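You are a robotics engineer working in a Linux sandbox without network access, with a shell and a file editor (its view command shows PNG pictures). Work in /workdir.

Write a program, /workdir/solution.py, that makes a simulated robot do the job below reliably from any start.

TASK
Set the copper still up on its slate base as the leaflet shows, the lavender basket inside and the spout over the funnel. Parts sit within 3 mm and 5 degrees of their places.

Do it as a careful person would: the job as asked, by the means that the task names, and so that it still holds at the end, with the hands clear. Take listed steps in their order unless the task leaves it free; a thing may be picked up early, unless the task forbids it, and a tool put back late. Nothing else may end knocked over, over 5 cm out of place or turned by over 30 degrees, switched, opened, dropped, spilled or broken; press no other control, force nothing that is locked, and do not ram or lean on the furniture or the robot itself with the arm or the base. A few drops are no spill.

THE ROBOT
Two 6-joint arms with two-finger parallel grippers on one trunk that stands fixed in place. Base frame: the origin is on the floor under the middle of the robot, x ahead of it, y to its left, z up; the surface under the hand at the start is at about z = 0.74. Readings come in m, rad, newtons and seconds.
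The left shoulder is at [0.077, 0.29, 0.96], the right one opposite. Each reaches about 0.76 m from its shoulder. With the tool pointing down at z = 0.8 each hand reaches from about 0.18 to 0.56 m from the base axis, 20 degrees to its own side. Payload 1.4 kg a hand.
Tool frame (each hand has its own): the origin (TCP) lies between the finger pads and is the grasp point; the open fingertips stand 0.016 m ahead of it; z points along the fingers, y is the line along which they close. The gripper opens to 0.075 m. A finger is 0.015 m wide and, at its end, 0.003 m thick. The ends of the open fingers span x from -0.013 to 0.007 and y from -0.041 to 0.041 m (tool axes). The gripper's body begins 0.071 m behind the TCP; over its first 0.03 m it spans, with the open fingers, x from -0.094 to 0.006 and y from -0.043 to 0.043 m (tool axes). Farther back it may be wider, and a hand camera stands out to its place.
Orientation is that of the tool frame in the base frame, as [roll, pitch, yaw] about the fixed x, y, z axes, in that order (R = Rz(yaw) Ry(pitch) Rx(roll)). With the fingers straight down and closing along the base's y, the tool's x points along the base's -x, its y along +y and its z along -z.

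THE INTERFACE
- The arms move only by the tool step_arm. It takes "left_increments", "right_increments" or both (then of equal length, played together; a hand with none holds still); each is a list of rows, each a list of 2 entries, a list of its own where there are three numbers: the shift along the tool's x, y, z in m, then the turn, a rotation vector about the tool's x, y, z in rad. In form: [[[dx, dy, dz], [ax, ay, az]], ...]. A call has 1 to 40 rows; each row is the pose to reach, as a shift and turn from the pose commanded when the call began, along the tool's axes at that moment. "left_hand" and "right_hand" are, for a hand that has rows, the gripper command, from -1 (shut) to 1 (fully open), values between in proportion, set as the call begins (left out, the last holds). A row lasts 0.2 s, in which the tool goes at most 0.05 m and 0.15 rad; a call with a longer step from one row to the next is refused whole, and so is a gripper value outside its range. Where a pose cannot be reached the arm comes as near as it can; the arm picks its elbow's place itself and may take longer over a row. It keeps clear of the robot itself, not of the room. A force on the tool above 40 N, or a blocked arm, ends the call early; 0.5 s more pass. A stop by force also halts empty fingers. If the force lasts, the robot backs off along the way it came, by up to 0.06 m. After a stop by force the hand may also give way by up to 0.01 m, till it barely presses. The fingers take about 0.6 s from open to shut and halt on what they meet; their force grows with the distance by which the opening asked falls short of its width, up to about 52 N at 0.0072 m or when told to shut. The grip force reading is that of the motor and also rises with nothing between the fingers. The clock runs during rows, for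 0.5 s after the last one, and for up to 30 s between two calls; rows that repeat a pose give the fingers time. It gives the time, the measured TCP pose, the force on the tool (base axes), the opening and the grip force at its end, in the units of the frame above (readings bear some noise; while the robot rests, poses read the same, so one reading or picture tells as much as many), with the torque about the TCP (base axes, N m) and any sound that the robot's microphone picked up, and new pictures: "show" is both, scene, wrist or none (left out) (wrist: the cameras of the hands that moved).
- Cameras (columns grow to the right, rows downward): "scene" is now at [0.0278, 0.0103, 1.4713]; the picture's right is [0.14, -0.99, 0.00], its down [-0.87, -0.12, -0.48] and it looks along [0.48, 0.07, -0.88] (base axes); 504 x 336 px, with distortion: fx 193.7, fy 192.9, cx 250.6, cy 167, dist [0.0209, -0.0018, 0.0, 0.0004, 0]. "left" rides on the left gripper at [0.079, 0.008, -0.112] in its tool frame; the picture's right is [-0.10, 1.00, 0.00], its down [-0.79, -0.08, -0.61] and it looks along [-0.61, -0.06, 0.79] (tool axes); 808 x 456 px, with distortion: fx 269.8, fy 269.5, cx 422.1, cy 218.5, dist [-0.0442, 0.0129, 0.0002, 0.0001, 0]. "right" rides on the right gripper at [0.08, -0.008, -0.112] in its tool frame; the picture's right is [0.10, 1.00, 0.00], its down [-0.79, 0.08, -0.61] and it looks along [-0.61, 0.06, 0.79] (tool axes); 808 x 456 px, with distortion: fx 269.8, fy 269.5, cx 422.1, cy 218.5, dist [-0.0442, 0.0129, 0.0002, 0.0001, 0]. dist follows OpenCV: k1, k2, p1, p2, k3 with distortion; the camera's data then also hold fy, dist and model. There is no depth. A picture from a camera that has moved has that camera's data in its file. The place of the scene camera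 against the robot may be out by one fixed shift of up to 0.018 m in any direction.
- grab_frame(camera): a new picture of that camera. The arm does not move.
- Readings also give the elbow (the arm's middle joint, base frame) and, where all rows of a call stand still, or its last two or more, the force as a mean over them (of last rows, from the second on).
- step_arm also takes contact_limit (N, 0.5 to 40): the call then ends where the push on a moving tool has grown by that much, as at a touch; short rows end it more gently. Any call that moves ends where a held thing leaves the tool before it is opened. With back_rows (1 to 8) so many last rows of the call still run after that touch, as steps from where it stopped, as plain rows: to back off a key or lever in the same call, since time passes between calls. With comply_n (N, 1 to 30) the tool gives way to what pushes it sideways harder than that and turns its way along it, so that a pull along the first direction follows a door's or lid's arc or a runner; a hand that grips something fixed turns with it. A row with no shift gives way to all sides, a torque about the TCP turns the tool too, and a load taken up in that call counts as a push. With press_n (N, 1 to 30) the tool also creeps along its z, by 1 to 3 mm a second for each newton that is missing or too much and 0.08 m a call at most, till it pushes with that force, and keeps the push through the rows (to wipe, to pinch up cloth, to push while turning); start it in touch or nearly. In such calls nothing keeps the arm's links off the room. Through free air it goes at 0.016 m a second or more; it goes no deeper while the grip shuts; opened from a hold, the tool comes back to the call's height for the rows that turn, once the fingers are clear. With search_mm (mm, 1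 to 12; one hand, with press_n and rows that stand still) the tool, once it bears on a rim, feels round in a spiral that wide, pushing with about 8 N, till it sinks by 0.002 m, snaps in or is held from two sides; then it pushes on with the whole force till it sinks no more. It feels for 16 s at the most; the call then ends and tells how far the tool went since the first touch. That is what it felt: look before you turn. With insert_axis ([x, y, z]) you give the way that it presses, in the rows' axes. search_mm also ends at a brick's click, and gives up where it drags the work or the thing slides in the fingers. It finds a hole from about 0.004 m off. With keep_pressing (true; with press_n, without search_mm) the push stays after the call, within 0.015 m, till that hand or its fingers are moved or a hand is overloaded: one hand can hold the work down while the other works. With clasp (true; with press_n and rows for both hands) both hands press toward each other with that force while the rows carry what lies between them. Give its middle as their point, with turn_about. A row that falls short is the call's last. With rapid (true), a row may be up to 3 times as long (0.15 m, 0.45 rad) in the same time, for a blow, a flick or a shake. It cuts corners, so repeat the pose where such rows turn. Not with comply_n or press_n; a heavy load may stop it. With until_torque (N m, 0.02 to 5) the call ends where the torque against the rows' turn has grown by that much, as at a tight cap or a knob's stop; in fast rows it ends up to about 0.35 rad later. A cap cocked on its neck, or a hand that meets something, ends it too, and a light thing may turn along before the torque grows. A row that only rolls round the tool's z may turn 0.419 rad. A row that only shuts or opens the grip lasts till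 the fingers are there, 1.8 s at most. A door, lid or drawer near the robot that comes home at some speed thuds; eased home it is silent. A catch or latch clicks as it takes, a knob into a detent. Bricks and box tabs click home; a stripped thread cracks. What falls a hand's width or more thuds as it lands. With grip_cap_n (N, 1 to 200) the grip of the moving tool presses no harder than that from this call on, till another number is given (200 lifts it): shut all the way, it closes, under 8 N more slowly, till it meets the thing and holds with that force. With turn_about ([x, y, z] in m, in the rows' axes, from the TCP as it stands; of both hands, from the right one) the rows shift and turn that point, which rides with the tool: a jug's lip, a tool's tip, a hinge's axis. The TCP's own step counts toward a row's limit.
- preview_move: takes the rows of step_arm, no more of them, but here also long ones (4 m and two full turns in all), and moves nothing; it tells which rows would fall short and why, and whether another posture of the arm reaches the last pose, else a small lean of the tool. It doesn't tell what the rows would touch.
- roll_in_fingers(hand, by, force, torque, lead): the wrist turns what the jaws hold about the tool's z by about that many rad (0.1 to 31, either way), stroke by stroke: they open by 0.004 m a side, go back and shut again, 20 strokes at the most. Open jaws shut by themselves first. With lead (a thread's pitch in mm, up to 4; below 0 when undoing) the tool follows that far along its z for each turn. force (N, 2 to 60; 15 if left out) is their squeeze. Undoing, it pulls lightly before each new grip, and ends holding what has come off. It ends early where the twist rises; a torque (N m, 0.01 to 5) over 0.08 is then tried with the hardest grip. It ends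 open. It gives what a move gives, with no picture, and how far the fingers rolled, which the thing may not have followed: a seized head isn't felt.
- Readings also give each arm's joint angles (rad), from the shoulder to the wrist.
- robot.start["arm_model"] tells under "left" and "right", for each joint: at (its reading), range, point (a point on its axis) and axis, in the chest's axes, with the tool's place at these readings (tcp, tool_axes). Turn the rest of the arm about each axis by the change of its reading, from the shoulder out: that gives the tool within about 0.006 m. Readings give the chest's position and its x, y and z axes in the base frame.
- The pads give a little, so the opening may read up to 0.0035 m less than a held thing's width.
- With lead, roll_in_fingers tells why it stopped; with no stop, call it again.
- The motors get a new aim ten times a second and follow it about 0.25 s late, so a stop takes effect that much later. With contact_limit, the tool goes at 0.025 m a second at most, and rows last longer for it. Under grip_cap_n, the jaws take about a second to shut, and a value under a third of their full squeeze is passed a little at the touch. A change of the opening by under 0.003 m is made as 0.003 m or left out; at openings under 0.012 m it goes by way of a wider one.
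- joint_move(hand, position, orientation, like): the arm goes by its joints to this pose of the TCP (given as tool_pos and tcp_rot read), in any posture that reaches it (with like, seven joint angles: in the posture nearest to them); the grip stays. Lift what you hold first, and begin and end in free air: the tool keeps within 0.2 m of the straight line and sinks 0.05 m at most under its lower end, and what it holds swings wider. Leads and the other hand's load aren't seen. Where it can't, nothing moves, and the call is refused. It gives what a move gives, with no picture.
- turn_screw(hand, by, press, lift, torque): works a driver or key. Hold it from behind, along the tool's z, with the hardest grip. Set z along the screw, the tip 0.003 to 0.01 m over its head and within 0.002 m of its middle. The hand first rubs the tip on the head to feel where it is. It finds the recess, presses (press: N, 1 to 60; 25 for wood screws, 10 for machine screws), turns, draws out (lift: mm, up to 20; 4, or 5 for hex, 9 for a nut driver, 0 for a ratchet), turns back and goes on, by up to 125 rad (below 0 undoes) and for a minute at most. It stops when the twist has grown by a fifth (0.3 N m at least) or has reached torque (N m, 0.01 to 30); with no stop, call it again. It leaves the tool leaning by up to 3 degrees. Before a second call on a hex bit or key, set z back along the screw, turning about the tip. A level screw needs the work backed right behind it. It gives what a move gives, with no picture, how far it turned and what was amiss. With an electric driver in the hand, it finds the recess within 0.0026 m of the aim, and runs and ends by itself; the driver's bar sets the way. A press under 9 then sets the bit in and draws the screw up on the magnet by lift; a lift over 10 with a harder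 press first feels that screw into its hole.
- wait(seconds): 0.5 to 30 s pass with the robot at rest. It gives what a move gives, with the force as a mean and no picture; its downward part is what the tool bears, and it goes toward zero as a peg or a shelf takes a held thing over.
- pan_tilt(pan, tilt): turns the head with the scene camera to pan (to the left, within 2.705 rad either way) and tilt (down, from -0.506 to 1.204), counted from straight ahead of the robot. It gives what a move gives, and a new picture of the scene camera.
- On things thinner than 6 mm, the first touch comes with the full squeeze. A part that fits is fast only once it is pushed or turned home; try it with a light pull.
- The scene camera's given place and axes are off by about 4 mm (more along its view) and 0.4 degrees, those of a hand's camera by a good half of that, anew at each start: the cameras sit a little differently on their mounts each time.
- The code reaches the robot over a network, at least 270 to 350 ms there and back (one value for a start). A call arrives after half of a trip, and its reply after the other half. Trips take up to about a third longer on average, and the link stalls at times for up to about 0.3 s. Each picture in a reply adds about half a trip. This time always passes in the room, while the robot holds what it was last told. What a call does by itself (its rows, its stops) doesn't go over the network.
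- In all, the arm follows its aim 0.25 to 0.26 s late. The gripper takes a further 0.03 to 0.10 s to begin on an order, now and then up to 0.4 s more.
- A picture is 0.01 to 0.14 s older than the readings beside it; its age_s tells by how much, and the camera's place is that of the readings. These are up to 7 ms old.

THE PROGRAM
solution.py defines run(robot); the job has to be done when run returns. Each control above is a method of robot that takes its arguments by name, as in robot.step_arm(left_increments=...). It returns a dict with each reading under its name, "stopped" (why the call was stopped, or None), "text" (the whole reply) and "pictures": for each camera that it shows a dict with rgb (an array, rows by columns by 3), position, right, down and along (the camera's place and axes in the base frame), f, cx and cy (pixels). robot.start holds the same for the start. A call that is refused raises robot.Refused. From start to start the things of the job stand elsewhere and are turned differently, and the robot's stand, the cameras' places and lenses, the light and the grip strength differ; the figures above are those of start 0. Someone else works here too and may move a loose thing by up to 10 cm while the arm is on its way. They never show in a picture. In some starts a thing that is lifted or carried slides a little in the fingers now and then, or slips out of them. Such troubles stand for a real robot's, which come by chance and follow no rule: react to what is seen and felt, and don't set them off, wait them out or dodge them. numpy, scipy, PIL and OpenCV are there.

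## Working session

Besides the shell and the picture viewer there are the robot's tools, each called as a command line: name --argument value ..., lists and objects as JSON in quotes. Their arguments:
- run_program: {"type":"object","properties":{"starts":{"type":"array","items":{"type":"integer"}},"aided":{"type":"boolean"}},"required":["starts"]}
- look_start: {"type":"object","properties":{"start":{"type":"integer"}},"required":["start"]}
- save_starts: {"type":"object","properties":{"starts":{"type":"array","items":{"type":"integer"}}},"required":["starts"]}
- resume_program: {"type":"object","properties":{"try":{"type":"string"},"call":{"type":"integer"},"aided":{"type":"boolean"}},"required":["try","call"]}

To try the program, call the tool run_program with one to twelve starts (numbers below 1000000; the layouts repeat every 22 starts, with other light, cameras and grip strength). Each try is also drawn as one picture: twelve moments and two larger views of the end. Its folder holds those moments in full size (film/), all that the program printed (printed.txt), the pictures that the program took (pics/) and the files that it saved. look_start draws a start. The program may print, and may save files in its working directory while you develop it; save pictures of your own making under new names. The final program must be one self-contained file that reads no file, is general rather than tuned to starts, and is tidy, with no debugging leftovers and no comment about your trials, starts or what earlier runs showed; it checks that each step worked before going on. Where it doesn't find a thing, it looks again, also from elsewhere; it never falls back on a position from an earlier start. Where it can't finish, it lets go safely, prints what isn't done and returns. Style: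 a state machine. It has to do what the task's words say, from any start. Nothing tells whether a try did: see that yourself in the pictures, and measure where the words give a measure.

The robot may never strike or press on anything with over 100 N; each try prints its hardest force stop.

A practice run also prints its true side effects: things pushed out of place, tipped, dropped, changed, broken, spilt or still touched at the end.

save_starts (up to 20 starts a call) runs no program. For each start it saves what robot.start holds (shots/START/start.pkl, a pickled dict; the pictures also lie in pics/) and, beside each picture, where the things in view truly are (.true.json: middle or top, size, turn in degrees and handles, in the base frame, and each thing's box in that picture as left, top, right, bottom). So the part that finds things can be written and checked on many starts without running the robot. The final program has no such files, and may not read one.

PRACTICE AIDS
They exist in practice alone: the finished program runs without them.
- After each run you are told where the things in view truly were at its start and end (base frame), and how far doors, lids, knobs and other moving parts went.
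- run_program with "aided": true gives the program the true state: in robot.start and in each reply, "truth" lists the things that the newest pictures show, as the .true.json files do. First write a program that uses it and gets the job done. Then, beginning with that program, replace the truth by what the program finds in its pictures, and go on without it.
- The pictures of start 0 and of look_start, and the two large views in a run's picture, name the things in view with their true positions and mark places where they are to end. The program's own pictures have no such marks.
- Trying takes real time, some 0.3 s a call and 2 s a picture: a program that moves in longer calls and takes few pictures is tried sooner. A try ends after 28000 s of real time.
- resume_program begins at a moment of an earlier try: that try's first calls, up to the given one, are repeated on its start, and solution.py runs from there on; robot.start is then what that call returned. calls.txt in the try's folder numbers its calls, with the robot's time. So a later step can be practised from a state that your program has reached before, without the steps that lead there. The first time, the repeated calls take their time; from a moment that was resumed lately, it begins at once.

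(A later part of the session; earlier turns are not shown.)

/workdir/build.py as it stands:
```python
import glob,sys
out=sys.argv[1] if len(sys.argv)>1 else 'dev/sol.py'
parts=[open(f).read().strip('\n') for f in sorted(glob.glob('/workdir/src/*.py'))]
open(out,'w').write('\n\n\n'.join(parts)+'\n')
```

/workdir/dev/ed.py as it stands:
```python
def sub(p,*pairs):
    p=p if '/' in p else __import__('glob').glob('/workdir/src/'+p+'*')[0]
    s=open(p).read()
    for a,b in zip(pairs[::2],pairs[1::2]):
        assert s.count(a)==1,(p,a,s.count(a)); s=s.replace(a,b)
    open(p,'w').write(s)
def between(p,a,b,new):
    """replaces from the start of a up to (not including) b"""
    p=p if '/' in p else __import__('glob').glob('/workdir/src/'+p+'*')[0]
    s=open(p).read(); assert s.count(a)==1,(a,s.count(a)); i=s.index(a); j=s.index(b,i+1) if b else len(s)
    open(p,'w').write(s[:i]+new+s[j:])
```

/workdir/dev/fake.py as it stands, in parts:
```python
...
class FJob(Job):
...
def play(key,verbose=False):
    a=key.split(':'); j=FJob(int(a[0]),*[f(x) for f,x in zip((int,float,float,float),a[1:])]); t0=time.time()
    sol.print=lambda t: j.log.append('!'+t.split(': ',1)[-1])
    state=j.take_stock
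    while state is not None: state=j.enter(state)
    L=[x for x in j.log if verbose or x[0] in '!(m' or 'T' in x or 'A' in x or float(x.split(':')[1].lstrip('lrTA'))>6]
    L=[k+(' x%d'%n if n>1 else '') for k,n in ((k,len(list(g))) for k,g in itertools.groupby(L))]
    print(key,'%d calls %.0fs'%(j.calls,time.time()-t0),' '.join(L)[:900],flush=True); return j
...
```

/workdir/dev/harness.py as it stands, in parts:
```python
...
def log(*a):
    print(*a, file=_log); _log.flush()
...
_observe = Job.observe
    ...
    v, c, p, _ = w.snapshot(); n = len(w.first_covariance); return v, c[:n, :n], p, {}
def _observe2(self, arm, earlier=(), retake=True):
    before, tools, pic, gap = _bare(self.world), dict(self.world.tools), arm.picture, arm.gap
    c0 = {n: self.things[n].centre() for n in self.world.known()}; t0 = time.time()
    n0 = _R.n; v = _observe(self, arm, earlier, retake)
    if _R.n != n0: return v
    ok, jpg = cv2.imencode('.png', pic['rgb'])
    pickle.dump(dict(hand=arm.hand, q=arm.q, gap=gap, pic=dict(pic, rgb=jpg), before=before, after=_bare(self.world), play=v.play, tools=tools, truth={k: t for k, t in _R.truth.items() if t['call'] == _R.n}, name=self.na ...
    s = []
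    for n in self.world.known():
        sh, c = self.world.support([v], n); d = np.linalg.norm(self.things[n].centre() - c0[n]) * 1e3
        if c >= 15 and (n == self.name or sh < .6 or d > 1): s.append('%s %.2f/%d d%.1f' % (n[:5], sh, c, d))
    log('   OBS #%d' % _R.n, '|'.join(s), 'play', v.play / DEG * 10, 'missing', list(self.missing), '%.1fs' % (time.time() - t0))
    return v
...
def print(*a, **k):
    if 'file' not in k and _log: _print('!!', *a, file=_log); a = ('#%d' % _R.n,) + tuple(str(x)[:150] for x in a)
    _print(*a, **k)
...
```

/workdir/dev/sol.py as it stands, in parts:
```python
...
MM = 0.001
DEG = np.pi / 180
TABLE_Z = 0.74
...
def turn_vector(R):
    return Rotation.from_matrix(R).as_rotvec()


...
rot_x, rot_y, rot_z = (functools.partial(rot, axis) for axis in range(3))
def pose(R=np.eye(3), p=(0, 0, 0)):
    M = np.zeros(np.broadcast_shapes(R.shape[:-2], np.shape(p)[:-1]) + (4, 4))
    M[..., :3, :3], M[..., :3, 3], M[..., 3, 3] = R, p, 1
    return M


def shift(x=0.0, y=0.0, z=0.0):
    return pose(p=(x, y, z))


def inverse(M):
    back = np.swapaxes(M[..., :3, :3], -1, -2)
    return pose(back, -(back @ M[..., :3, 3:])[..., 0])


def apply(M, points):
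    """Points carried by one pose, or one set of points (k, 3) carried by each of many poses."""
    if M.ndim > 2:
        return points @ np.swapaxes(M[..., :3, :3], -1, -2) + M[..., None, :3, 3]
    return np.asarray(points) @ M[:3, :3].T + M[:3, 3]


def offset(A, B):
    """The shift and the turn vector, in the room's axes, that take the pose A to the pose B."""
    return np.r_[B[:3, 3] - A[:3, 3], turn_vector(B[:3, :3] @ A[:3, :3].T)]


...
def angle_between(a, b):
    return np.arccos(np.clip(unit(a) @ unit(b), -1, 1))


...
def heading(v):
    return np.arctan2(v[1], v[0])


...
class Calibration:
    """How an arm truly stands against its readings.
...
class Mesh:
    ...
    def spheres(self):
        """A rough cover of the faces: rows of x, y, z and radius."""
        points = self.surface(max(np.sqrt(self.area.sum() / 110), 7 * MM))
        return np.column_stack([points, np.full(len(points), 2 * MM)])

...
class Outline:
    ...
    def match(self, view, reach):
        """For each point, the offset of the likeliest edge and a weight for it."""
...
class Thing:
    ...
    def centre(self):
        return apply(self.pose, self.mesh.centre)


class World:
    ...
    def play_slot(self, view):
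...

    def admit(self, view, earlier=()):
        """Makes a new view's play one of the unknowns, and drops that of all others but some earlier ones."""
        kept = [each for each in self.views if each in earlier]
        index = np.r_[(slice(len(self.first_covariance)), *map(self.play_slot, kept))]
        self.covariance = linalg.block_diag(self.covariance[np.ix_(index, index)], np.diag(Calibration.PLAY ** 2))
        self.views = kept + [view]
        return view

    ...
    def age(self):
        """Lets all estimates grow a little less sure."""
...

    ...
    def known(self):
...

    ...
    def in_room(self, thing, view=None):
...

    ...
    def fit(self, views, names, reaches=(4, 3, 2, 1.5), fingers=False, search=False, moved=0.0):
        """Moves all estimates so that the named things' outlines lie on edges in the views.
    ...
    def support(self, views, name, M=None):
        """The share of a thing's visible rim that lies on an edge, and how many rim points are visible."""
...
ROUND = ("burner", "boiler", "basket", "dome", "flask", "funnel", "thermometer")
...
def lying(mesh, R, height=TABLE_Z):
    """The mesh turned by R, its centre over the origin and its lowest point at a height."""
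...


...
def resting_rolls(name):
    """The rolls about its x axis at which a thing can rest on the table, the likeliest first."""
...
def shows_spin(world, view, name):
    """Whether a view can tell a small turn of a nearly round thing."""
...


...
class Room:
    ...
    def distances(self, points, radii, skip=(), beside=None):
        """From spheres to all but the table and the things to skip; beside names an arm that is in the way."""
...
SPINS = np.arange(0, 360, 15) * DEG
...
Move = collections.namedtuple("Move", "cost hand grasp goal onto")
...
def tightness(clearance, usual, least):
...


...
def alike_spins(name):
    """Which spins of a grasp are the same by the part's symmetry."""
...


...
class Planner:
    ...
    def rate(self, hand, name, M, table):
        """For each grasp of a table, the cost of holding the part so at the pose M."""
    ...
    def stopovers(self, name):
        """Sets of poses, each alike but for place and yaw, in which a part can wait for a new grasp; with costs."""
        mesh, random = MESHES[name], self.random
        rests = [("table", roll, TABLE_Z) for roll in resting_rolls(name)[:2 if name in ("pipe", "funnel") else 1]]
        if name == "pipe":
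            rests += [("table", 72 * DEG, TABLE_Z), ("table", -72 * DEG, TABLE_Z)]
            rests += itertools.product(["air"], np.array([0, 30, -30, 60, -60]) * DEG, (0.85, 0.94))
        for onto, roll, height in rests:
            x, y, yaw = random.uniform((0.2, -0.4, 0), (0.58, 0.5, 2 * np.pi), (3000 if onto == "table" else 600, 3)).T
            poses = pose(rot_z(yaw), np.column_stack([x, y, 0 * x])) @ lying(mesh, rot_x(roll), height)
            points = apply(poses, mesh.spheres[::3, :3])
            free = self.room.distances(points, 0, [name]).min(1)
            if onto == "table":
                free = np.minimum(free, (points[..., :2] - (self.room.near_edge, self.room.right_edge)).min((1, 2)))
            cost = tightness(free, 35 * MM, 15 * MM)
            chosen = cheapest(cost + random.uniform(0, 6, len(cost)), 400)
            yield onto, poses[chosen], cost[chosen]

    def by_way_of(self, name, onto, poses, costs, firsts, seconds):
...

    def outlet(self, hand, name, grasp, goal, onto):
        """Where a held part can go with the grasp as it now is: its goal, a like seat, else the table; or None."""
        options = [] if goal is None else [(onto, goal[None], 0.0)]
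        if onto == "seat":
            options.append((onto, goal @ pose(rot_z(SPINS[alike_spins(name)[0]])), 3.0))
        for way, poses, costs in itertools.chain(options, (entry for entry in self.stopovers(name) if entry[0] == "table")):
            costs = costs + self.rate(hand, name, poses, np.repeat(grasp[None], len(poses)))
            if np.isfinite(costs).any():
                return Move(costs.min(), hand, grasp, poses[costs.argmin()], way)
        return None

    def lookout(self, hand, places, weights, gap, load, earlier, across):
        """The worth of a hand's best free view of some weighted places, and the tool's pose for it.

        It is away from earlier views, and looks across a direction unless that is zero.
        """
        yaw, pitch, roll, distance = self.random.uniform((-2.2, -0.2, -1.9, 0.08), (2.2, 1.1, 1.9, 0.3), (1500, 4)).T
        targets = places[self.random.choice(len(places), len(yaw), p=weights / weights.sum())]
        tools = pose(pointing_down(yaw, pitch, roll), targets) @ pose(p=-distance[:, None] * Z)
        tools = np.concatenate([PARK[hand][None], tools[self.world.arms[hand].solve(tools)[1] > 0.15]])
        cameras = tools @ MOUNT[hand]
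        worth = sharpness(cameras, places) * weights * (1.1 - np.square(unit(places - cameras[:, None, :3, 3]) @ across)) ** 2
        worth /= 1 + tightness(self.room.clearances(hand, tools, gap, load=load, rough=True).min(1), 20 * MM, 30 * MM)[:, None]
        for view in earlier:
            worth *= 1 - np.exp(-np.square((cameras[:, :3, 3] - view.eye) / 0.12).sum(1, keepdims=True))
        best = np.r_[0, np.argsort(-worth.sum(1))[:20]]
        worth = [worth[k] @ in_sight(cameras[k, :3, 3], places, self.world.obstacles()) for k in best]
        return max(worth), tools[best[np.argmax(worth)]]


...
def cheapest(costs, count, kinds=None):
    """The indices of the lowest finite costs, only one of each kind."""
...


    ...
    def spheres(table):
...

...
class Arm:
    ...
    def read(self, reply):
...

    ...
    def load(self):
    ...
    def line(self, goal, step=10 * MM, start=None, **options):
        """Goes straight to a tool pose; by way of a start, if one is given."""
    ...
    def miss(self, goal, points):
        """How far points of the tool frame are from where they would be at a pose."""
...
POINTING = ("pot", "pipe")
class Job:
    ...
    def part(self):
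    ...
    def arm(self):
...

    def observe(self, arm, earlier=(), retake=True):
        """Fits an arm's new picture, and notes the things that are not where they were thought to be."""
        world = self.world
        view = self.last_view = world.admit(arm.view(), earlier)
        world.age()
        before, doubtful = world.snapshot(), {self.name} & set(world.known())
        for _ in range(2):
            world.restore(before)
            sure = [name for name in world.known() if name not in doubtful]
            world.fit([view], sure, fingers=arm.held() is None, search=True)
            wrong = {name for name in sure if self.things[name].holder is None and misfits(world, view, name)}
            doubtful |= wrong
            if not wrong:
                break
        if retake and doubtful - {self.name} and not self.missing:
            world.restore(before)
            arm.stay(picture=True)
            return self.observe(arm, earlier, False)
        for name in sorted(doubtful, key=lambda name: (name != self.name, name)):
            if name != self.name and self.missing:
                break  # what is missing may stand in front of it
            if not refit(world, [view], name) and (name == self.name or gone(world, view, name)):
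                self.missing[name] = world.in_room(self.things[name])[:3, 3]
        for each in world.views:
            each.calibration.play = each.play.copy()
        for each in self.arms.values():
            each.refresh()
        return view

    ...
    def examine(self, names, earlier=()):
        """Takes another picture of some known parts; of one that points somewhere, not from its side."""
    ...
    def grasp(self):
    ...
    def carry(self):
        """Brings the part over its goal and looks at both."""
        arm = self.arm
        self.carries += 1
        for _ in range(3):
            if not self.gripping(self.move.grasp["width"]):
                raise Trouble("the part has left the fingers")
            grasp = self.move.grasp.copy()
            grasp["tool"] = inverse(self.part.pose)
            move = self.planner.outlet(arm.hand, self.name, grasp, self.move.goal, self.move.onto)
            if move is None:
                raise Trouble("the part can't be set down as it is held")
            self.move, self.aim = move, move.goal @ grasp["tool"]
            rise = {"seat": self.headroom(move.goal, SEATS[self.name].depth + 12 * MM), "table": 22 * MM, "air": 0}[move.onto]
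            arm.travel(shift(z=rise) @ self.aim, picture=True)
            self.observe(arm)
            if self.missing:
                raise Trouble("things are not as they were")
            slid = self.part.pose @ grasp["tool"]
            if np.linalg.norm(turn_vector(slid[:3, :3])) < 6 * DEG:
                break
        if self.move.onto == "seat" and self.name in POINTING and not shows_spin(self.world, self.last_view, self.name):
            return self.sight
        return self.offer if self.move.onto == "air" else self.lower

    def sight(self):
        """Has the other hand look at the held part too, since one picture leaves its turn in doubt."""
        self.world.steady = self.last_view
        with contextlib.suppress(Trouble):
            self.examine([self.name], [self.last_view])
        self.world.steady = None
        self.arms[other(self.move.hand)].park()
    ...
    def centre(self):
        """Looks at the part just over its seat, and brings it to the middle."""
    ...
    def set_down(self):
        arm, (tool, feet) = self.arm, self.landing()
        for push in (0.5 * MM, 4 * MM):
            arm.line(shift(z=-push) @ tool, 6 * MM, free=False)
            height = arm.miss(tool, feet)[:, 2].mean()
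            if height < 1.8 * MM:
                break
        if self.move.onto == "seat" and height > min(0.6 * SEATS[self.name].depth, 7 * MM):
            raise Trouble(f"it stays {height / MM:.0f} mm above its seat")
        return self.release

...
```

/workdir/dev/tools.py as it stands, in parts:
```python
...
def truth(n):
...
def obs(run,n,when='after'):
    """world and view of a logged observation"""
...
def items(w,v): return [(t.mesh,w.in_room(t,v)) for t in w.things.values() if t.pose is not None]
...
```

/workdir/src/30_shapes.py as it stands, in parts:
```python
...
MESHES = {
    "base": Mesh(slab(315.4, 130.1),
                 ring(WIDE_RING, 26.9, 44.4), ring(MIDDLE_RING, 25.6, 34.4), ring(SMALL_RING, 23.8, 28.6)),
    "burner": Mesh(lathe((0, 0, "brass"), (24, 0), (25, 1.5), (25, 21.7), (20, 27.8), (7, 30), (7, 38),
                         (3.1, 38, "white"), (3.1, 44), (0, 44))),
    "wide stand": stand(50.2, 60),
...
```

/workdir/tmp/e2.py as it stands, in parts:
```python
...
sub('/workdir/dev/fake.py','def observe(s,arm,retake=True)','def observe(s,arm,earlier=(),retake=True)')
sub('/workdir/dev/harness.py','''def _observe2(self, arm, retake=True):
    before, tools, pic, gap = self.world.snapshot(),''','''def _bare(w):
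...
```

```bash
cd /workdir && cat dev/ed.py; cat dev/tools.py; cat dev/fake.py; ls dev
```

```text
def sub(p,*pairs):
    p=p if '/' in p else __import__('glob').glob('/workdir/src/'+p+'*')[0]
    s=open(p).read()
    for a,b in zip(pairs[::2],pairs[1::2]):
        assert s.count(a)==1,(p,a,s.count(a)); s=s.replace(a,b)
    open(p,'w').write(s)
def between(p,a,b,new):
    """replaces from the start of a up to (not including) b"""
    p=p if '/' in p else __import__('glob').glob('/workdir/src/'+p+'*')[0]
    s=open(p).read(); assert s.count(a)==1,(a,s.count(a)); i=s.index(a); j=s.index(b,i+1) if b else len(s)
    open(p,'w').write(s[:i]+new+s[j:])
import sys; sys.path.insert(0,'/workdir/dev')
from sol import *
import pickle, json, time, glob, os
np.set_printoptions(precision=2,suppress=True,linewidth=190)
_restore0=World.restore
World.restore=lambda s,snap,*a: _restore0(s,snap if len(snap)==4 else (*snap,{}))
def bare(w):
    v,c,p,_=w.snapshot(); n=len(w.first_covariance); return v,c[:n,:n],p,{}
def virt(view,tgt,half=0.06,n=400):
    z=np.array(tgt)-view.eye; d=np.linalg.norm(z); z/=d; x=unit(np.cross(z,Z)); y=np.cross(z,x)
    f=n/2/half*d; R=np.c_[x,y,z]
    u,w=np.meshgrid(np.arange(n)-n/2+.5,np.arange(n)-n/2+.5)
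    uv=view.project(view.eye+np.stack([u/f,w/f,np.ones_like(u)],-1)@R.T)[0].astype(np.float32)
    im=cv2.remap(view.rgb,uv,None,cv2.INTER_CUBIC)
    def proj(P):
        Q=(P-view.eye)@R; return Q[:,:2]/Q[:,2:]*f+n/2-.5
    return im,proj
def crop(view,items,tgt,half=.06,n=400,gam=.75,dots=True,spacing=2.):
    im,proj=virt(view,tgt,half,n); im=np.ascontiguousarray(((im/255.)**gam*255).astype(np.uint8))
    for k,(mesh,M) in enumerate(items if dots else []):
        o=Outline(view,mesh,M,[b for j,b in enumerate(items) if j!=k],spacing,masked=False)
        for (a,b),s in zip(proj(o.points),o.rim):
            if abs(a)<5000 and abs(b)<5000: cv2.circle(im,(int(a*16),int(b*16)),13,(0,255,0) if s else (0,160,255),-1,cv2.LINE_AA,4)
    return im
def overlay(view,world,k=1,gam=.8):
    im=cv2.resize(((view.rgb/255.)**gam*255).astype(np.uint8),None,fx=k,fy=k,interpolation=cv2.INTER_CUBIC)
    os_=[world.outline(view,n) for n,t in world.things.items() if t.pose is not None and (t.holder is None or t.holder==view.hand or t.holder in world.tools)]+finger_outlines(view)
    for o in os_:
        for (a,b),s in zip((o.uv+.5)*k-.5,o.rim): cv2.circle(im,(int(a*16),int(b*16)),11,(0,255,0) if s else (0,160,255),-1,cv2.LINE_AA,4)
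    return im
def sheet(ims,cols,path='/workdir/tmp/a.png'):
    ims=list(ims); h=max(i.shape[0] for i in ims); w=max(i.shape[1] for i in ims)
    ims=[np.pad(i,((0,h-i.shape[0]),(0,w-i.shape[1]),(0,0))) for i in ims]; ims+=[np.zeros_like(ims[0])]*(-len(ims)%cols)
    cv2.imwrite(path,np.vstack([np.hstack(ims[i:i+cols]) for i in range(0,len(ims),cols)])[...,::-1])
def up(x,y,yaw=0,z=.74): return pose(rot_z(yaw*DEG),(x,y,z))
def cal(w,sd=False):
    for h,a in w.arms.items():
        v=a.values; s=np.sqrt(np.diag(w.covariance)[w.arm_slot[h]]); k=np.r_[[1/DEG]*10,[1000]*3,[1/DEG]*3,[1000]*3,[1/DEG]*3]
        print(h[0],*[(v*k)[a:b] for a,b in((0,6),(6,10),(10,13),(13,16),(16,19),(19,22))])
        if sd: print('   sd',s*k)
NAMES={'slate still base':'base','spirit burner':'burner','wide iron stand':'wide stand','copper boiler':'boiler','lavender basket':'basket','onion dome':'dome','small glass flask':'flask','enamel funnel':'funnel','tall iron stand':'tall stand','cooling pot':'pot','swan neck pipe':'pipe','thermometer':'thermometer','drilled oak block':'block','leaflet':'leaflet','label feeder':'feeder'}
SETS={int(p.split('start')[1].split('/')[0]):p for p in glob.glob('/workdir/runs/00[78]_start*/survey.pkl')}
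def truth(n):
    T={}
    for f in glob.glob(f'/workdir/shots/{n if n<40 else n%22}/pics/*.true.json'):
        d=json.load(open(f))
        for t in (d if isinstance(d,list) else d.get('things',d.get('truth'))):
            if t['name'] in NAMES: T.setdefault(NAMES[t['name']],t)
    return T
def true_pose(name,t):
    c=np.array(t['centre']); yaw=t['yaw']
    if 'stand' in name: yaw+=45
    if name=='pot': c=c-0.017*rot_z(yaw*DEG)[:,0]
    return up(c[0],c[1],yaw)
def survey(n,w):
    S=pickle.load(open(SETS[n],'rb'))
    return [w.admit(View(w.arms[s['h']],s['r']['pictures'][s['h']],solve_joints(s['h'],tool_pose(s['r'],s['h']))[0],s['r'][s['h']+'_finger_gap']),w.views) for s in S]
def fitted(n,path='/workdir/tmp/fits.pkl'):
    w=World(); V=survey(n,w); snap,play=pickle.load(open(path,'rb'))[n]; w.restore(snap)
    for v,p in zip(V,play): v.play[:]=p; v.update()
    return w,V
def bestviews(V,p,k=3):
    p=np.array(p,float); ok=[v for v in V if v.sees(p+np.array([[0,0,0],[.03,0,0],[-.03,0,0],[0,.03,0],[0,-.03,0]]))[1].all()]
    return sorted(ok,key=lambda v:np.linalg.norm(v.eye-p))[:k]

def found(n):
    w=World(); V=survey(n,w); snap,plays=pickle.load(open(f'/workdir/tmp/found{n}.pkl','rb')); w.restore(snap,V,plays); return w,V
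def alltruth(n):
    T=truth(n)
    if n in SETS:
        for s in pickle.load(open(SETS[n],'rb')):
            for t in s['r'].get('truth',[]):
                if t['name'] in NAMES: T.setdefault(NAMES[t['name']],t)
    return T

def camera_pose(picture):
    u, _, v = np.linalg.svd(np.column_stack([picture["right"], picture["down"], picture["along"]]))
    return pose(u @ v, picture["position"])
def obs(run,n,when='after'):
    """world and view of a logged observation"""
    run=run_dir(run)
    o=pickle.load(open(f'{run}/obs{n:04d}.pkl','rb')); w=World(); w.restore(o[when]); w.tools=dict(o['tools']); h=o['hand']
    pic=dict(o['pic'],rgb=cv2.imdecode(o['pic']['rgb'],1))
    v=View(w.arms[h],pic,o['q'] if 'q' in o else solve_joints(h,camera_pose(pic)@inverse(MOUNT[h]))[0],o['gap'])
    w.admit(v)
    if when=='after': v.play[:]=o['play']; v.update()
    w.tools[h]=v.tool; v.o=o
    return w,v
def items(w,v): return [(t.mesh,w.in_room(t,v)) for t in w.things.values() if t.pose is not None]
def rel_truth(T,B=None):
    """true poses (about mesh.centre) in the base's frame: name -> (centre, yaw, tilt)"""
    b=B or T['base']; M=up(*b['centre'][:2],b['yaw'])
    return {k:(apply(inverse(M),np.array(t['centre']))*1e3,(t['yaw']-b['yaw']+180)%360-180,t['tilt']) for k,t in T.items()}
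def history(run,names,lo=0,hi=9999,flip=None):
    run=run_dir(run); B=None
    for f in sorted(glob.glob(run+'/obs*.pkl')):
        n=int(f[-8:-4]); o=pickle.load(open(f,'rb')); B=o['truth'].get('base',B)
        if not lo<=n<=hi or B is None: continue
        T=rel_truth(o['truth'],B); w=World(); w.restore(o['after']); P=o['after'][2]; h=o['hand']
        w.tools=dict(o['tools']); t=P[o['name']] if o['name'] in P else (None,None)
        w.arms[h].payload=((6,MASS[o['name']],apply(t[0],MESHES[o['name']].mass_centre)),) if t[1]==h else ()
        w.tools[h]=w.arms[h].frames(o['q'],o['play'])[-1]; s=''
        for k in names or [o['name']]:
            if k in T and P[k][0] is not None:
                M=inverse(P['base'][0])@w.in_room(w.things[k]); c=apply(M,MESHES[k].centre)*1e3
                yaw=heading(M[:3,0])/DEG-(45 if 'stand' in k else 0); per=90 if 'stand' in k else 360
                s+=' | %s%s true %s yaw %.0f tilt %d err %s'%(k[:5],'*' if P[k][1] else '',T[k][0].round(1),T[k][1],T[k][2],(c-T[k][0]).round(1))+('' if k in ROUND else ' %.1f'%((yaw-T[k][1]+per/2)%per-per/2))
        if s: print(n,h[0],s)
def run_dir(run): return glob.glob(f'/workdir/runs/{run}*')[0] if not os.path.isdir(f'/workdir/runs/{run}') else f'/workdir/runs/{run}'
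def run_views(run,w,count=16):
    """the survey views of a run, from its pics folder"""
    V=[]
    for f in sorted(glob.glob(run_dir(run)+'/pics/*.png')):
        h=f[:-4].split('_')[-1]
        if h in HANDS and not os.path.basename(f).startswith('000'):
            pic=json.load(open(f[:-4]+'.json')); pic['rgb']=cv2.imread(f)[...,::-1].copy()
            V.append(w.admit(View(w.arms[h],pic,solve_joints(h,camera_pose(pic)@inverse(MOUNT[h]))[0],0.0749),V))
            if len(V)==count: break
    return V

def scatter(x,y,c=None,title='',size=(400,400),lim=None):
    import cv2, numpy as np
    im=np.full((size[1],size[0],3),255,np.uint8); x,y=np.asarray(x,float),np.asarray(y,float)
    (x0,x1),(y0,y1)=lim or ((x.min(),x.max()),(y.min(),y.max()))
    U=lambda a:(35+(a-x0)/(x1-x0+1e-12)*(size[0]-45)); V=lambda a:(size[1]-20-(a-y0)/(y1-y0+1e-12)*(size[1]-35))
    for lo,hi,k in ((x0,x1,0),(y0,y1,1)):
        st=10**np.floor(np.log10((hi-lo)/3)); st*=[1,2,5,10][np.searchsorted([8,16,40],(hi-lo)/st)]
        for t in np.arange(np.ceil(lo/st),hi/st+1e-9)*st:
            if k==0: cv2.line(im,(int(U(t)),0),(int(U(t)),size[1]-20),(225,)*3); cv2.putText(im,'%g'%round(t,6),(int(U(t))-12,size[1]-6),0,.35,(0,0,0))
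            else: cv2.line(im,(35,int(V(t))),(size[0],int(V(t))),(225,)*3); cv2.putText(im,'%g'%round(t,6),(0,int(V(t))+3),0,.35,(0,0,0))
    c=np.zeros(len(x)) if c is None else np.asarray(c,float)
    col=cv2.applyColorMap(((c-c.min())/(np.ptp(c)+1e-12)*255).astype(np.uint8)[:,None],cv2.COLORMAP_JET)[:,0]
    for a,b,k in zip(U(x),V(y),col): cv2.circle(im,(int(a),int(b)),2,k.tolist(),-1)
    cv2.putText(im,title,(40,12),0,.45,(0,0,0)); return im
"""The state machine on an ideal robot with perfect sight. fake.py MAP[:seed[:pdrop[:pmove]]] ..."""
from surveytest import *
import sol
VERBOSE=False
Arm.FRICTION=Arm.FRICTION*0; Arm.GIVE=Arm.GIVE*0
class FArm(Arm):
    def __init__(s,job,hand):
        s.job,s.room,s.world,s.hand=job,job.room,job.world,hand; s.calibration=s.world.arms[hand]; s.q=s.calibration.joints_for(PARK[hand]); s.command=forward(hand,s.q); s.gap=.075; s.drag,s.bias=np.zeros((2,6)); s.picture=None; s.refresh()
    def send(s,poses,picture=False,gap=None):
        j=s.job; j.calls+=1; j.rows+=len(poses)
        if gap is not None: s.gap=j.move.grasp['width'] if gap==0 else min(gap,.075)
        q,m=solve_joints(s.hand,poses); g=guard_clearances(s.calibration,q+s.calibration.values[:6],np.full(len(q),s.gap))
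        if m.min()<0 or g.min()<0: j.log.append('(%s margin %.2f guard %.0f)'%(j.st,m.min(),g.min()*1e3))
        if j.st in('approach','carry','plan','inspect','recover','lift','sight') and len(poses)>3:
            T=np.array([s.calibration.frames(a,0)[-1] for a in q[1:]]); c=s.room.clearances(s.hand,T,s.gap,[j.name],s.load())
            if c[:,1:].min()<0: j.log.append('(%s HIT %.0f)'%(j.st,c[:,1:].min()*1e3))
        s.command=poses[-1]; s.q=q[-1]; s.refresh()
        if j.st=='carry' and s.held() is not None and j.rng.random()<j.pdrop and j.drops<2:
            j.drops+=1; n=s.held().name; k=j.rng.integers(len(poses)); at=(poses[k]@s.held().pose)[:3,3]
            j.truth[n]=j.random_rest(n,at,.06,True); s.gap=0.; raise Trouble('dropped at %s roll %.0f'%(j.truth[n][:2,3].round(2),angle_between(j.truth[n][:3,2],Z)/DEG))
class FJob(Job):
    def __init__(s,n,seed=0,pdrop=0,pmove=0,shuffle=0):
        o=mapped(n); s.__dict__.update(o.__dict__); s.__dict__.pop('giver',0); s.world.steady=None; s.agenda=None; s.setbacks=collections.Counter(); s.move=s.aim=None; s.last_view=None; s.carries=0
        s.calls=s.rows=s.drops=s.moves=0; s.log=[]; s.truth={}; s.rng=np.random.default_rng(seed); s.pdrop,s.pmove=pdrop,pmove; s.st=''
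        s.arms={h:FArm(s,h) for h in HANDS}
        for name in SEATS if shuffle else ():
            t=s.things[name]; M0=t.pose; c0=t.centre()
            if apply(M0,t.mesh.corners)[:,2].min()>TABLE_Z+.003 or (name=='pipe' and c0[2]>.755): continue
            gap=lambda M: (s.room.distances(apply(M,t.mesh.spheres[:,:3]),t.mesh.spheres[:,3],[name])).min()
            g0=gap(M0)
            for k in range(200):
                c=c0+np.r_[s.rng.uniform(-shuffle,shuffle,2),0]; M=shift(*c)@pose(rot_z(s.rng.uniform(0,6.3)))@shift(*-c0)@M0; P=apply(M,t.mesh.corners)
                if gap(M)>min(g0,.02) and P[:,0].min()>min(s.room.near_edge+.01,apply(M0,t.mesh.corners)[:,0].min()) and P[:,1].min()>s.room.right_edge and np.hypot(c[0]-.077,abs(c[1])-.29)<max(.56,np.hypot(c0[0]-.077,abs(c0[1])-.29)): t.pose=M; break
    def random_rest(s,n,at,r,tumble):
        mesh=MESHES[n]
        for k in range(3000):
            rolls=resting_rolls(n)[:2 if n=='funnel' else 9]
            if tumble: M=shift(*at[:2]+s.rng.normal(0,r*(.6+k/300),2))@lying(mesh,rot_z(s.rng.uniform(0,6.3))@rot_x(rolls[0] if s.rng.random()<.5 else s.rng.choice(rolls)))
            else: M=shift(*s.rng.uniform(-.07,.07,2))@s.things[n].pose
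            P=apply(M,mesh.spheres[:,:3]); c=apply(M,mesh.centre)
            if s.room.distances(P,0,[n]).min()>(.004 if tumble else .012) and c[0]>s.room.near_edge+.02 and c[1]>s.room.right_edge+.02: return M
        return s.things[n].pose
    def observe(s,arm,earlier=(),retake=True):
        for n,M in list(s.truth.items()):
            if s.things[n].pose is not None and s.things[n].holder is None: s.missing[n]=s.things[n].centre()
        v=s.last_view=View.__new__(View); v.eye,v.hand,v.tool,v.gap=(arm.tool@MOUNT[arm.hand])[:3,3],arm.hand,arm.tool,arm.gap; return v
    def sight(s):
        r=super().sight()
        if not VERBOSE: return r
        v=s.last_view; P=apply(s.world.in_room(s.part),landmarks(s.name)); ray=unit(P.mean(0)-v.eye)
        s.log.append('(sight %s d%.2f side%.2f sharp%.2f)'%(s.name,np.linalg.norm(P.mean(0)-v.eye),abs(ray@s.place('pot')[:3,1]),sharpness((v.tool@MOUNT[v.hand])[None],P).mean())); return r
    def measure(s,name):
        s.examine([name]); s.missing.pop(name,None)
    def seek(s,name):
        s.world.put(name,s.truth.pop(name),[.001]*6); del s.missing[name]
    def enter(s,state):
        s.st=state.__name__; t0=time.time()
        if s.st=='approach':
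            m=s.move; s.log.append('%s:%s%s%.0f'%(s.name[:4],m.hand[0],{'seat':'','table':'T','air':'A'}[m.onto],m.cost))
            if s.giver is None and s.rng.random()<s.pmove and s.moves<2 and apply(s.part.pose,s.part.mesh.corners)[:,2].min()<TABLE_Z+.003:
                s.moves+=1; s.truth[s.name]=s.random_rest(s.name,None,0,False); s.log.append('moved to %s'%s.truth[s.name][:2,3].round(2))
        r=super().enter(state)
        if time.time()-t0>25: s.log.append('(%s %.0fs)'%(s.st,time.time()-t0))
        return r
def play(key,verbose=False):
    a=key.split(':'); j=FJob(int(a[0]),*[f(x) for f,x in zip((int,float,float,float),a[1:])]); t0=time.time()
    sol.print=lambda t: j.log.append('!'+t.split(': ',1)[-1])
    state=j.take_stock
    while state is not None: state=j.enter(state)
    L=[x for x in j.log if verbose or x[0] in '!(m' or 'T' in x or 'A' in x or float(x.split(':')[1].lstrip('lrTA'))>6]
    L=[k+(' x%d'%n if n>1 else '') for k,n in ((k,len(list(g))) for k,g in itertools.groupby(L))]
    print(key,'%d calls %.0fs'%(j.calls,time.time()-t0),' '.join(L)[:900],flush=True); return j
if __name__=='__main__':
    for k in sys.argv[1:]:
        try: play(k)
        except Exception as e:
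            import traceback; print(k,'CRASH',repr(e)[:100],[(f.name,f.lineno) for f in traceback.extract_tb(e.__traceback__)[-3:]])
__pycache__
armfit.py
base.py
bodyfit.py
crops.py
data3.py
ed.py
fake.py
fingerfit.py
harness.py
lagfit.py
mesh.py
probe_tail.py
proffit.py
replay.py
sfm.py
shapefit.py
shapes0.py
shapes1.py
show3.py
sol.py
survey_opt.py
surveytest.py
tools.py
```

```bash
cd /workdir && cp -r src tmp/src_v19 && cat > tmp/e1.py <<'EOF'
from ed import *
sub('80',
'''        for push in (0.5 * MM, 4 * MM):
            arm.line(shift(z=-push) @ tool, 6 * MM, free=False)
            height = arm.miss(tool, feet)[:, 2].mean()
            if height < 1.8 * MM:
                break
''','''        for aim in (0.4 * MM, -3 * MM):  # a harder push would also shift the part sideways
            arm.line(shift(z=aim) @ tool, 6 * MM, free=False)
            height = arm.miss(tool, feet)[:, 2].mean()
            if height < 3 * MM:
                break
''',
'''            slid = self.part.pose @ grasp["tool"]
            if np.linalg.norm(turn_vector(slid[:3, :3])) < 6 * DEG:
                break
        if self.move.onto == "seat" and self.name in POINTING and not shows_spin(self.world, self.last_view, self.name):
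            return self.sight
        return self.offer if self.move.onto == "air" else self.lower

    def sight(self):
        """Has the other hand look at the held part too, since one picture leaves its turn in doubt."""
        self.world.steady = self.last_view
        with contextlib.suppress(Trouble):
            self.examine([self.name], [self.last_view])
''','''            slid = offset(inverse(grasp["tool"]), self.part.pose)
            if np.linalg.norm(slid[3:]) < 6 * DEG:
                break
        turn_unseen = self.name in POINTING and not shows_spin(self.world, self.last_view, self.name)
        if self.move.onto == "seat" and (turn_unseen or self.carries > 1 or np.linalg.norm(slid[:3]) > 4 * MM):
            return self.sight
        return self.offer if self.move.onto == "air" else self.lower

    def sight(self):
        """Has the other hand look at the held part too, since one picture leaves its pose in doubt."""
        self.world.steady = self.last_view
        with contextlib.suppress(Trouble):
            self.examine([self.name], [self.last_view])
''')
sub('65',
'''        mesh, random = MESHES[name], self.random
        rests = [("table", roll, TABLE_Z) for roll in resting_rolls(name)[:2 if name in ("pipe", "funnel") else 1]]
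''','''        rests = [("table", roll, TABLE_Z) for roll in resting_rolls(name)[:2 if name in ("pipe", "funnel") else 1]]
''',
'''        for onto, roll, height in rests:
            x, y, yaw = random.uniform((0.2, -0.4, 0), (0.58, 0.5, 2 * np.pi), (3000 if onto == "table" else 600, 3)).T
            poses = pose(rot_z(yaw), np.column_stack([x, y, 0 * x])) @ lying(mesh, rot_x(roll), height)
            points = apply(poses, mesh.spheres[::3, :3])
            free = self.room.distances(points, 0, [name]).min(1)
            if onto == "table":
                free = np.minimum(free, (points[..., :2] - (self.room.near_edge, self.room.right_edge)).min((1, 2)))
            cost = tightness(free, 35 * MM, 15 * MM)
            chosen = cheapest(cost + random.uniform(0, 6, len(cost)), 400)
            yield onto, poses[chosen], cost[chosen]
''','''        return (self.free_spots(name, onto, rot_x(roll), height) for onto, roll, height in rests)

    def free_spots(self, name, onto, R, height):
        """Poses of a part, turned by R and any yaw and with its lowest point at a height, that are clear of all else."""
        mesh, random = MESHES[name], self.random
        x, y, yaw = random.uniform((0.2, -0.4, 0), (0.58, 0.5, 2 * np.pi), (3000 if onto == "table" else 600, 3)).T
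        poses = pose(rot_z(yaw), np.column_stack([x, y, 0 * x])) @ lying(mesh, R, height)
        points = apply(poses, mesh.spheres[::3, :3])
        free = self.room.distances(points, 0, [name]).min(1)
        if onto == "table":
            free = np.minimum(free, (points[..., :2] - (self.room.near_edge, self.room.right_edge)).min((1, 2)))
        cost = tightness(free, 35 * MM, 15 * MM)
        chosen = cheapest(cost + random.uniform(0, 6, len(cost)), 400)
        return onto, poses[chosen], cost[chosen]
''')
between('65','    def outlet(self','    def lookout(','''    def outlets(self, name, goal, onto):
        """Sets of poses for a held part, from its goal to the last resort: just over the table, turned as it is."""
        if goal is not None:
            yield onto, goal[None], 0.0
        if onto == "seat":
            yield onto, goal @ pose(rot_z(SPINS[alike_spins(name)[0]])), 3.0
        for way, poses, costs in self.stopovers(name):
            if way == "table":
                yield way, poses @ pose(rot_z(self.random.choice(SPINS, len(poses)) * (name in ROUND))), costs
        for rise in np.arange(0, 40, 8) * MM:
            yield self.free_spots(name, "table", self.world.in_room(self.world.things[name])[:3, :3], TABLE_Z + rise)

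    def outlet(self, hand, name, grasp, goal, onto):
        """The best move of a held part with the grasp as it now is, or None."""
        for way, poses, costs in self.outlets(name, goal, onto):
            costs = costs + self.rate(hand, name, poses, np.repeat(grasp[None], len(poses)))
            if np.isfinite(costs).any():
                return Move(costs.min(), hand, grasp, poses[costs.argmin()], way)
        return None

''')
EOF
./py tmp/e1.py && python build.py && cat > tmp/c1.py <<'EOF'
# how often would the 4 mm rule fire?  in-hand origin shift at the carry look
from tools import *
import re
D=collections.defaultdict(list)
for run in sorted(glob.glob('/workdir/runs/02[3-6]_*')):
    L=open(run+'/log.txt').read().split('\n'); st=None
    for l in L:
        if l[:1].isupper(): st=l.split()[0]
        m=re.match(r'   OBS #(\d+)',l)
        if m and st=='CARRY':
            o=pickle.load(open(run+'/obs%04d.pkl'%int(m.group(1)),'rb')); n=o['name']; a,b=o['before'][2][n],o['after'][2][n]
            if a[0] is not None and b[0] is not None and a[1]:
                s=offset(a[0],b[0]); D[n].append((np.linalg.norm(s[:3])*1e3,np.linalg.norm(s[3:])/DEG))
for n,v in D.items():
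    v=np.array(v); print(n,len(v),np.percentile(v[:,0],(50,90,100)),(v[:,0]>4).sum(),np.percentile(v[:,1],(50,90,100)))
EOF
./py tmp/c1.py
```

```text
burner 33 [0.83 1.51 1.9 ] 0 [0.35 0.91 1.2 ]
wide stand 45 [4.55 5.79 6.4 ] 28 [4.93 6.66 9.05]
boiler 34 [0.9  1.97 4.94] 1 [0.25 0.68 2.6 ]
basket 36 [0.7  1.26 1.92] 0 [0.55 0.93 1.21]
dome 38 [1.1  3.51 6.23] 2 [0.43 0.76 2.19]
flask 34 [0.52 1.05 2.07] 0 [0.21 0.59 1.42]
funnel 37 [0.61 1.44 8.43] 1 [0.42 1.16 2.54]
tall stand 39 [4.06 5.78 6.73] 20 [4.62 7.02 8.95]
pot 60 [ 0.63  2.37 11.98] 5 [ 1.03  7.93 10.01]
pipe 54 [1.36 2.36 4.2 ] 1 [0.98 1.93 3.22]
thermometer 45 [0.86 1.6  3.71] 0 [0.9  1.83 6.87]
```

```bash
cd /workdir && cat > tmp/e1.py <<'EOF'
from ed import *
sub('80',
'''            slid = offset(inverse(grasp["tool"]), self.part.pose)
''','''            slid = offset(*(M @ shift(*grasp["point"]) for M in (inverse(grasp["tool"]), self.part.pose)))
''')
EOF
./py tmp/e1.py && python build.py && cat > tmp/c2.py <<'EOF'
# replay of the odd picture with looser play
from surveytest import *
import sol
run='026_start99'
for n in (260,261,263):
  for k in (1,2,3,5):
    w,v=obs(run,n,'before'); s=w.play_slot(v); w.covariance[s,s]*=k*k; w.age()
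    sure=[x for x in w.known() if x!='thermometer']
    w.fit([v],sure,fingers=True,search=True)
    print(n,k,'play',v.play/DEG,{x[:5]:'%.2f/%d'%w.support([v],x) for x in w.known() if w.support([v],x)[1]>=20})
  if n==260: break
EOF
./py tmp/c2.py; ls runs/026_start99/pics | sed -n '1,3p;$p'; ls runs/026_start99/obs02[56]*
```

```text
260 1 play [-0.01  0.01 -0.03 -0.04 -0.07  0.04] {'dome': '0.36/50', 'pot': '0.39/51', 'pipe': '0.62/176', 'therm': '0.22/45'}
260 2 play [-0.2  -0.05 -0.35 -0.18 -0.56  0.38] {'dome': '0.66/44', 'pot': '0.76/42', 'pipe': '0.90/173', 'therm': '0.43/44'}
260 3 play [-0.32 -0.03 -0.41 -0.2  -0.71  0.63] {'dome': '0.87/45', 'pot': '0.68/44', 'pipe': '0.94/175', 'therm': '0.52/44'}
260 5 play [-0.51  0.02 -0.29 -0.34 -1.    0.66] {'dome': '0.83/46', 'pot': '0.76/42', 'pipe': '0.93/176', 'therm': '0.64/44'}
000_left.json
000_left.png
000_right.json
316_scene.png
runs/026_start99/obs0253.pkl
runs/026_start99/obs0260.pkl
runs/026_start99/obs0261.pkl
runs/026_start99/obs0263.pkl
runs/026_start99/obs0267.pkl
runs/026_start99/obs0268.pkl
runs/026_start99/obs0269.pkl
```

```bash
cd /workdir && cat > tmp/e1.py <<'EOF'
from ed import *
sub('80',
'''    def observe(self, arm, earlier=(), retake=True):
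        """Fits an arm's new picture, and notes the things that are not where they were thought to be."""
        world = self.world
        view = self.last_view = world.admit(arm.view(), earlier)
''','''    def observe(self, arm, earlier=(), retake=True, slack=1.0):
        """Fits an arm's new picture, and notes the things that are not where they were thought to be.

        A picture that doesn't fit is taken again; if several things seem off, with more slack for the arm.
        """
        world = self.world
        view = self.last_view = world.admit(arm.view(), earlier, slack)
''',
'''            return self.observe(arm, earlier, False)
''','''            return self.observe(arm, earlier, False, 3.5 if len(doubtful - {self.name}) > 1 else 1.0)
''')
sub('40','def admit(self, view, earlier=()):','def admit(self, view, earlier=(), slack=1.0):',
'np.diag(Calibration.PLAY ** 2))\n        self.views = kept','np.diag(slack * Calibration.PLAY) ** 2)\n        self.views = kept')
sub('/workdir/dev/harness.py','def _observe2(self, arm, earlier=(), retake=True):','def _observe2(self, arm, earlier=(), retake=True, slack=1.0):','v = _observe(self, arm, earlier, retake)','v = _observe(self, arm, earlier, retake, slack)',
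"'missing', list(self.missing),","'missing', list(self.missing), '' if retake else 'RETAKE%.0f' % slack,")
EOF
./py tmp/e1.py && python build.py && (time ./fk 0 1 2 3 4 5 6 7 8 10 11 12 13 14 15 16 17 18 19 20 21 31 2>&1 | cut -c1-260)
```

```text
0 193 calls 21s ther:rT14 !The still is set up.
1 178 calls 24s ther:r7 !The still is set up.
3 179 calls 22s ther:l9 !The still is set up.
2 192 calls 29s pot:rT13 !The still is set up.
4 183 calls 24s funn:r10 pot:r8 !The still is set up.
5 179 calls 26s !The still is set up.
7 179 calls 24s ther:r8 !The still is set up.
6 206 calls 36s pot:rT12 pipe:rT14 !The still is set up.
8 186 calls 29s pipe:rA20 !The still is set up.
10 199 calls 34s ther:lT14 pipe:rA13 !The still is set up.
11 199 calls 33s pot:rT10 pipe:rA14 ther:l7 !The still is set up.
12 190 calls 26s ther:rT20 !The still is set up.
13 205 calls 34s pot:r7 pipe:rT12 ther:rT16 !The still is set up.
14 207 calls 40s pot:r8 pipe:rT9 ther:rT18 !The still is set up.
15 196 calls 27s ther:lT19 !The still is set up.
16 210 calls 45s pipe:rT10 pipe:l8 ther:rT20 !The still is set up.
17 190 calls 30s ther:rT19 !The still is set up.
19 188 calls 28s pot:r12 pipe:rA15 !The still is set up.
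18 212 calls 38s funn:rT14 (lift HIT -2) pipe:rT9 ther:r46 !The still is set up.
20 201 calls 43s ther:lT18 pipe:rA12 !The still is set up.
21 203 calls 36s pipe:lT47 pot:r11 pipe:lA13 !The still is set up.
31 192 calls 21s pot:rT17 !The still is set up.
real	5m52.998s
user	10m56.918s
sys	0m18.236s
```

```bash
cd /workdir && (time ./fk 4:1:0.15:0.15 8:2:0.15:0.15 13:3:0.15:0.15 18:4:0.15:0.15 2:5:0.15:0.15 9:6:0.15:0.15 45:7:0.15:0.15 50:8:0.15:0.15 2>&1 | cut -c1-420); cat > tmp/c3.py <<'EOF'
from fake import *
j=FJob(18); t=j.things
for n in ('funnel','thermometer','block','pipe','flask'): print(n,t[n].centre(),angle_between(t[n].pose[:3,2],Z)/DEG, heading(t[n].pose[:3,2])/DEG)
print(truth(18)['funnel'])
j=play('18',True)
EOF
./py tmp/c3.py
```

```text
4:1:0.15:0.15 197 calls 25s moved to [0.4  0.46] !things are not as they were moved to [0.44 0.47] !things are not as they were funn:r10 pot:r8 !dropped at [0.37 0.  ] roll 96 ther:r8 !The still is set up.
8:2:0.15:0.15 209 calls 34s !dropped at [0.37 0.19] roll 0 !dropped at [0.54 0.1 ] roll 0 moved to [ 0.27 -0.22] !things are not as they were pipe:rA20 moved to [ 0.54 -0.13] !things are not as they were !The still is set up.
13:3:0.15:0.15 21 calls 19s moved to [0.55 0.51] !things are not as they were !dropped at [0.42 0.34] roll 90 !no grasp is within reach x9 !burner, wide stand, boiler, basket, dome, flask, funnel, tall stand, pot, pipe, thermometer
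2:5:0.15:0.15 216 calls 35s moved to [0.55 0.43] !things are not as they were moved to [0.49 0.5 ] !things are not as they were !dropped at [0.4 0. ] roll 0 !dropped at [ 0.45 -0.13] roll 0 pot:rT13 !The still is set up.
9:6:0.15:0.15 CRASH FileNotFoundError(2, 'No such file or directory') [('play', 66), ('__init__', 23), ('mapped', 18)]
18:4:0.15:0.15 223 calls 63s funn:rT14 (lift HIT -2) !dropped at [ 0.23 -0.04] roll 0 funn:lT10 moved to [ 0.37 -0.32] !things are not as they were pipe:rT9 ther:r46 !The still is set up.
45:7:0.15:0.15 183 calls 31s moved to [0.49 0.26] !things are not as they were moved to [ 0.43 -0.29] !things are not as they were !The still is set up.
50:8:0.15:0.15 211 calls 36s moved to [0.59 0.  ] !things are not as they were pot:rT12 pipe:rA17 !dropped at [ 0.61 -0.25] roll 91 pipe:rA16 !The still is set up.
funnel [ 0.18 -0.15  0.76] 0.02184679781897829 168.76286894674578
thermometer [ 0.19 -0.23  0.75] 95.67875182504591 -87.39162992973489
block [ 0.37 -0.22  0.76] 0.02062185581986795 12.305707637652418
pipe [ 0.43 -0.22  0.79] 0.08468490280698472 145.10713736347364
flask [ 0.37 -0.31  0.77] 0.012176660414304033 -153.74216995970525
{'name': 'enamel funnel', 'centre': [0.178, -0.155, 0.757], 'size': [0.042, 0.042, 0.034], 'yaw': 91.0, 'tilt': 0, 'foot_top_z': [0.74, 0.774], 'box': [280, 208, 291, 213]}
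18 212 calls 49s burn:l2 funn:rT14 (lift HIT -2) wide:l1 boil:l1 bask:l2 dome:l1 flas:r2 funn:l1 tall:r1 pot:r2 pipe:rT9 pipe:l4 ther:r46 !The still is set up.
real	2m15.192s
user	3m58.506s
sys	0m6.759s
```

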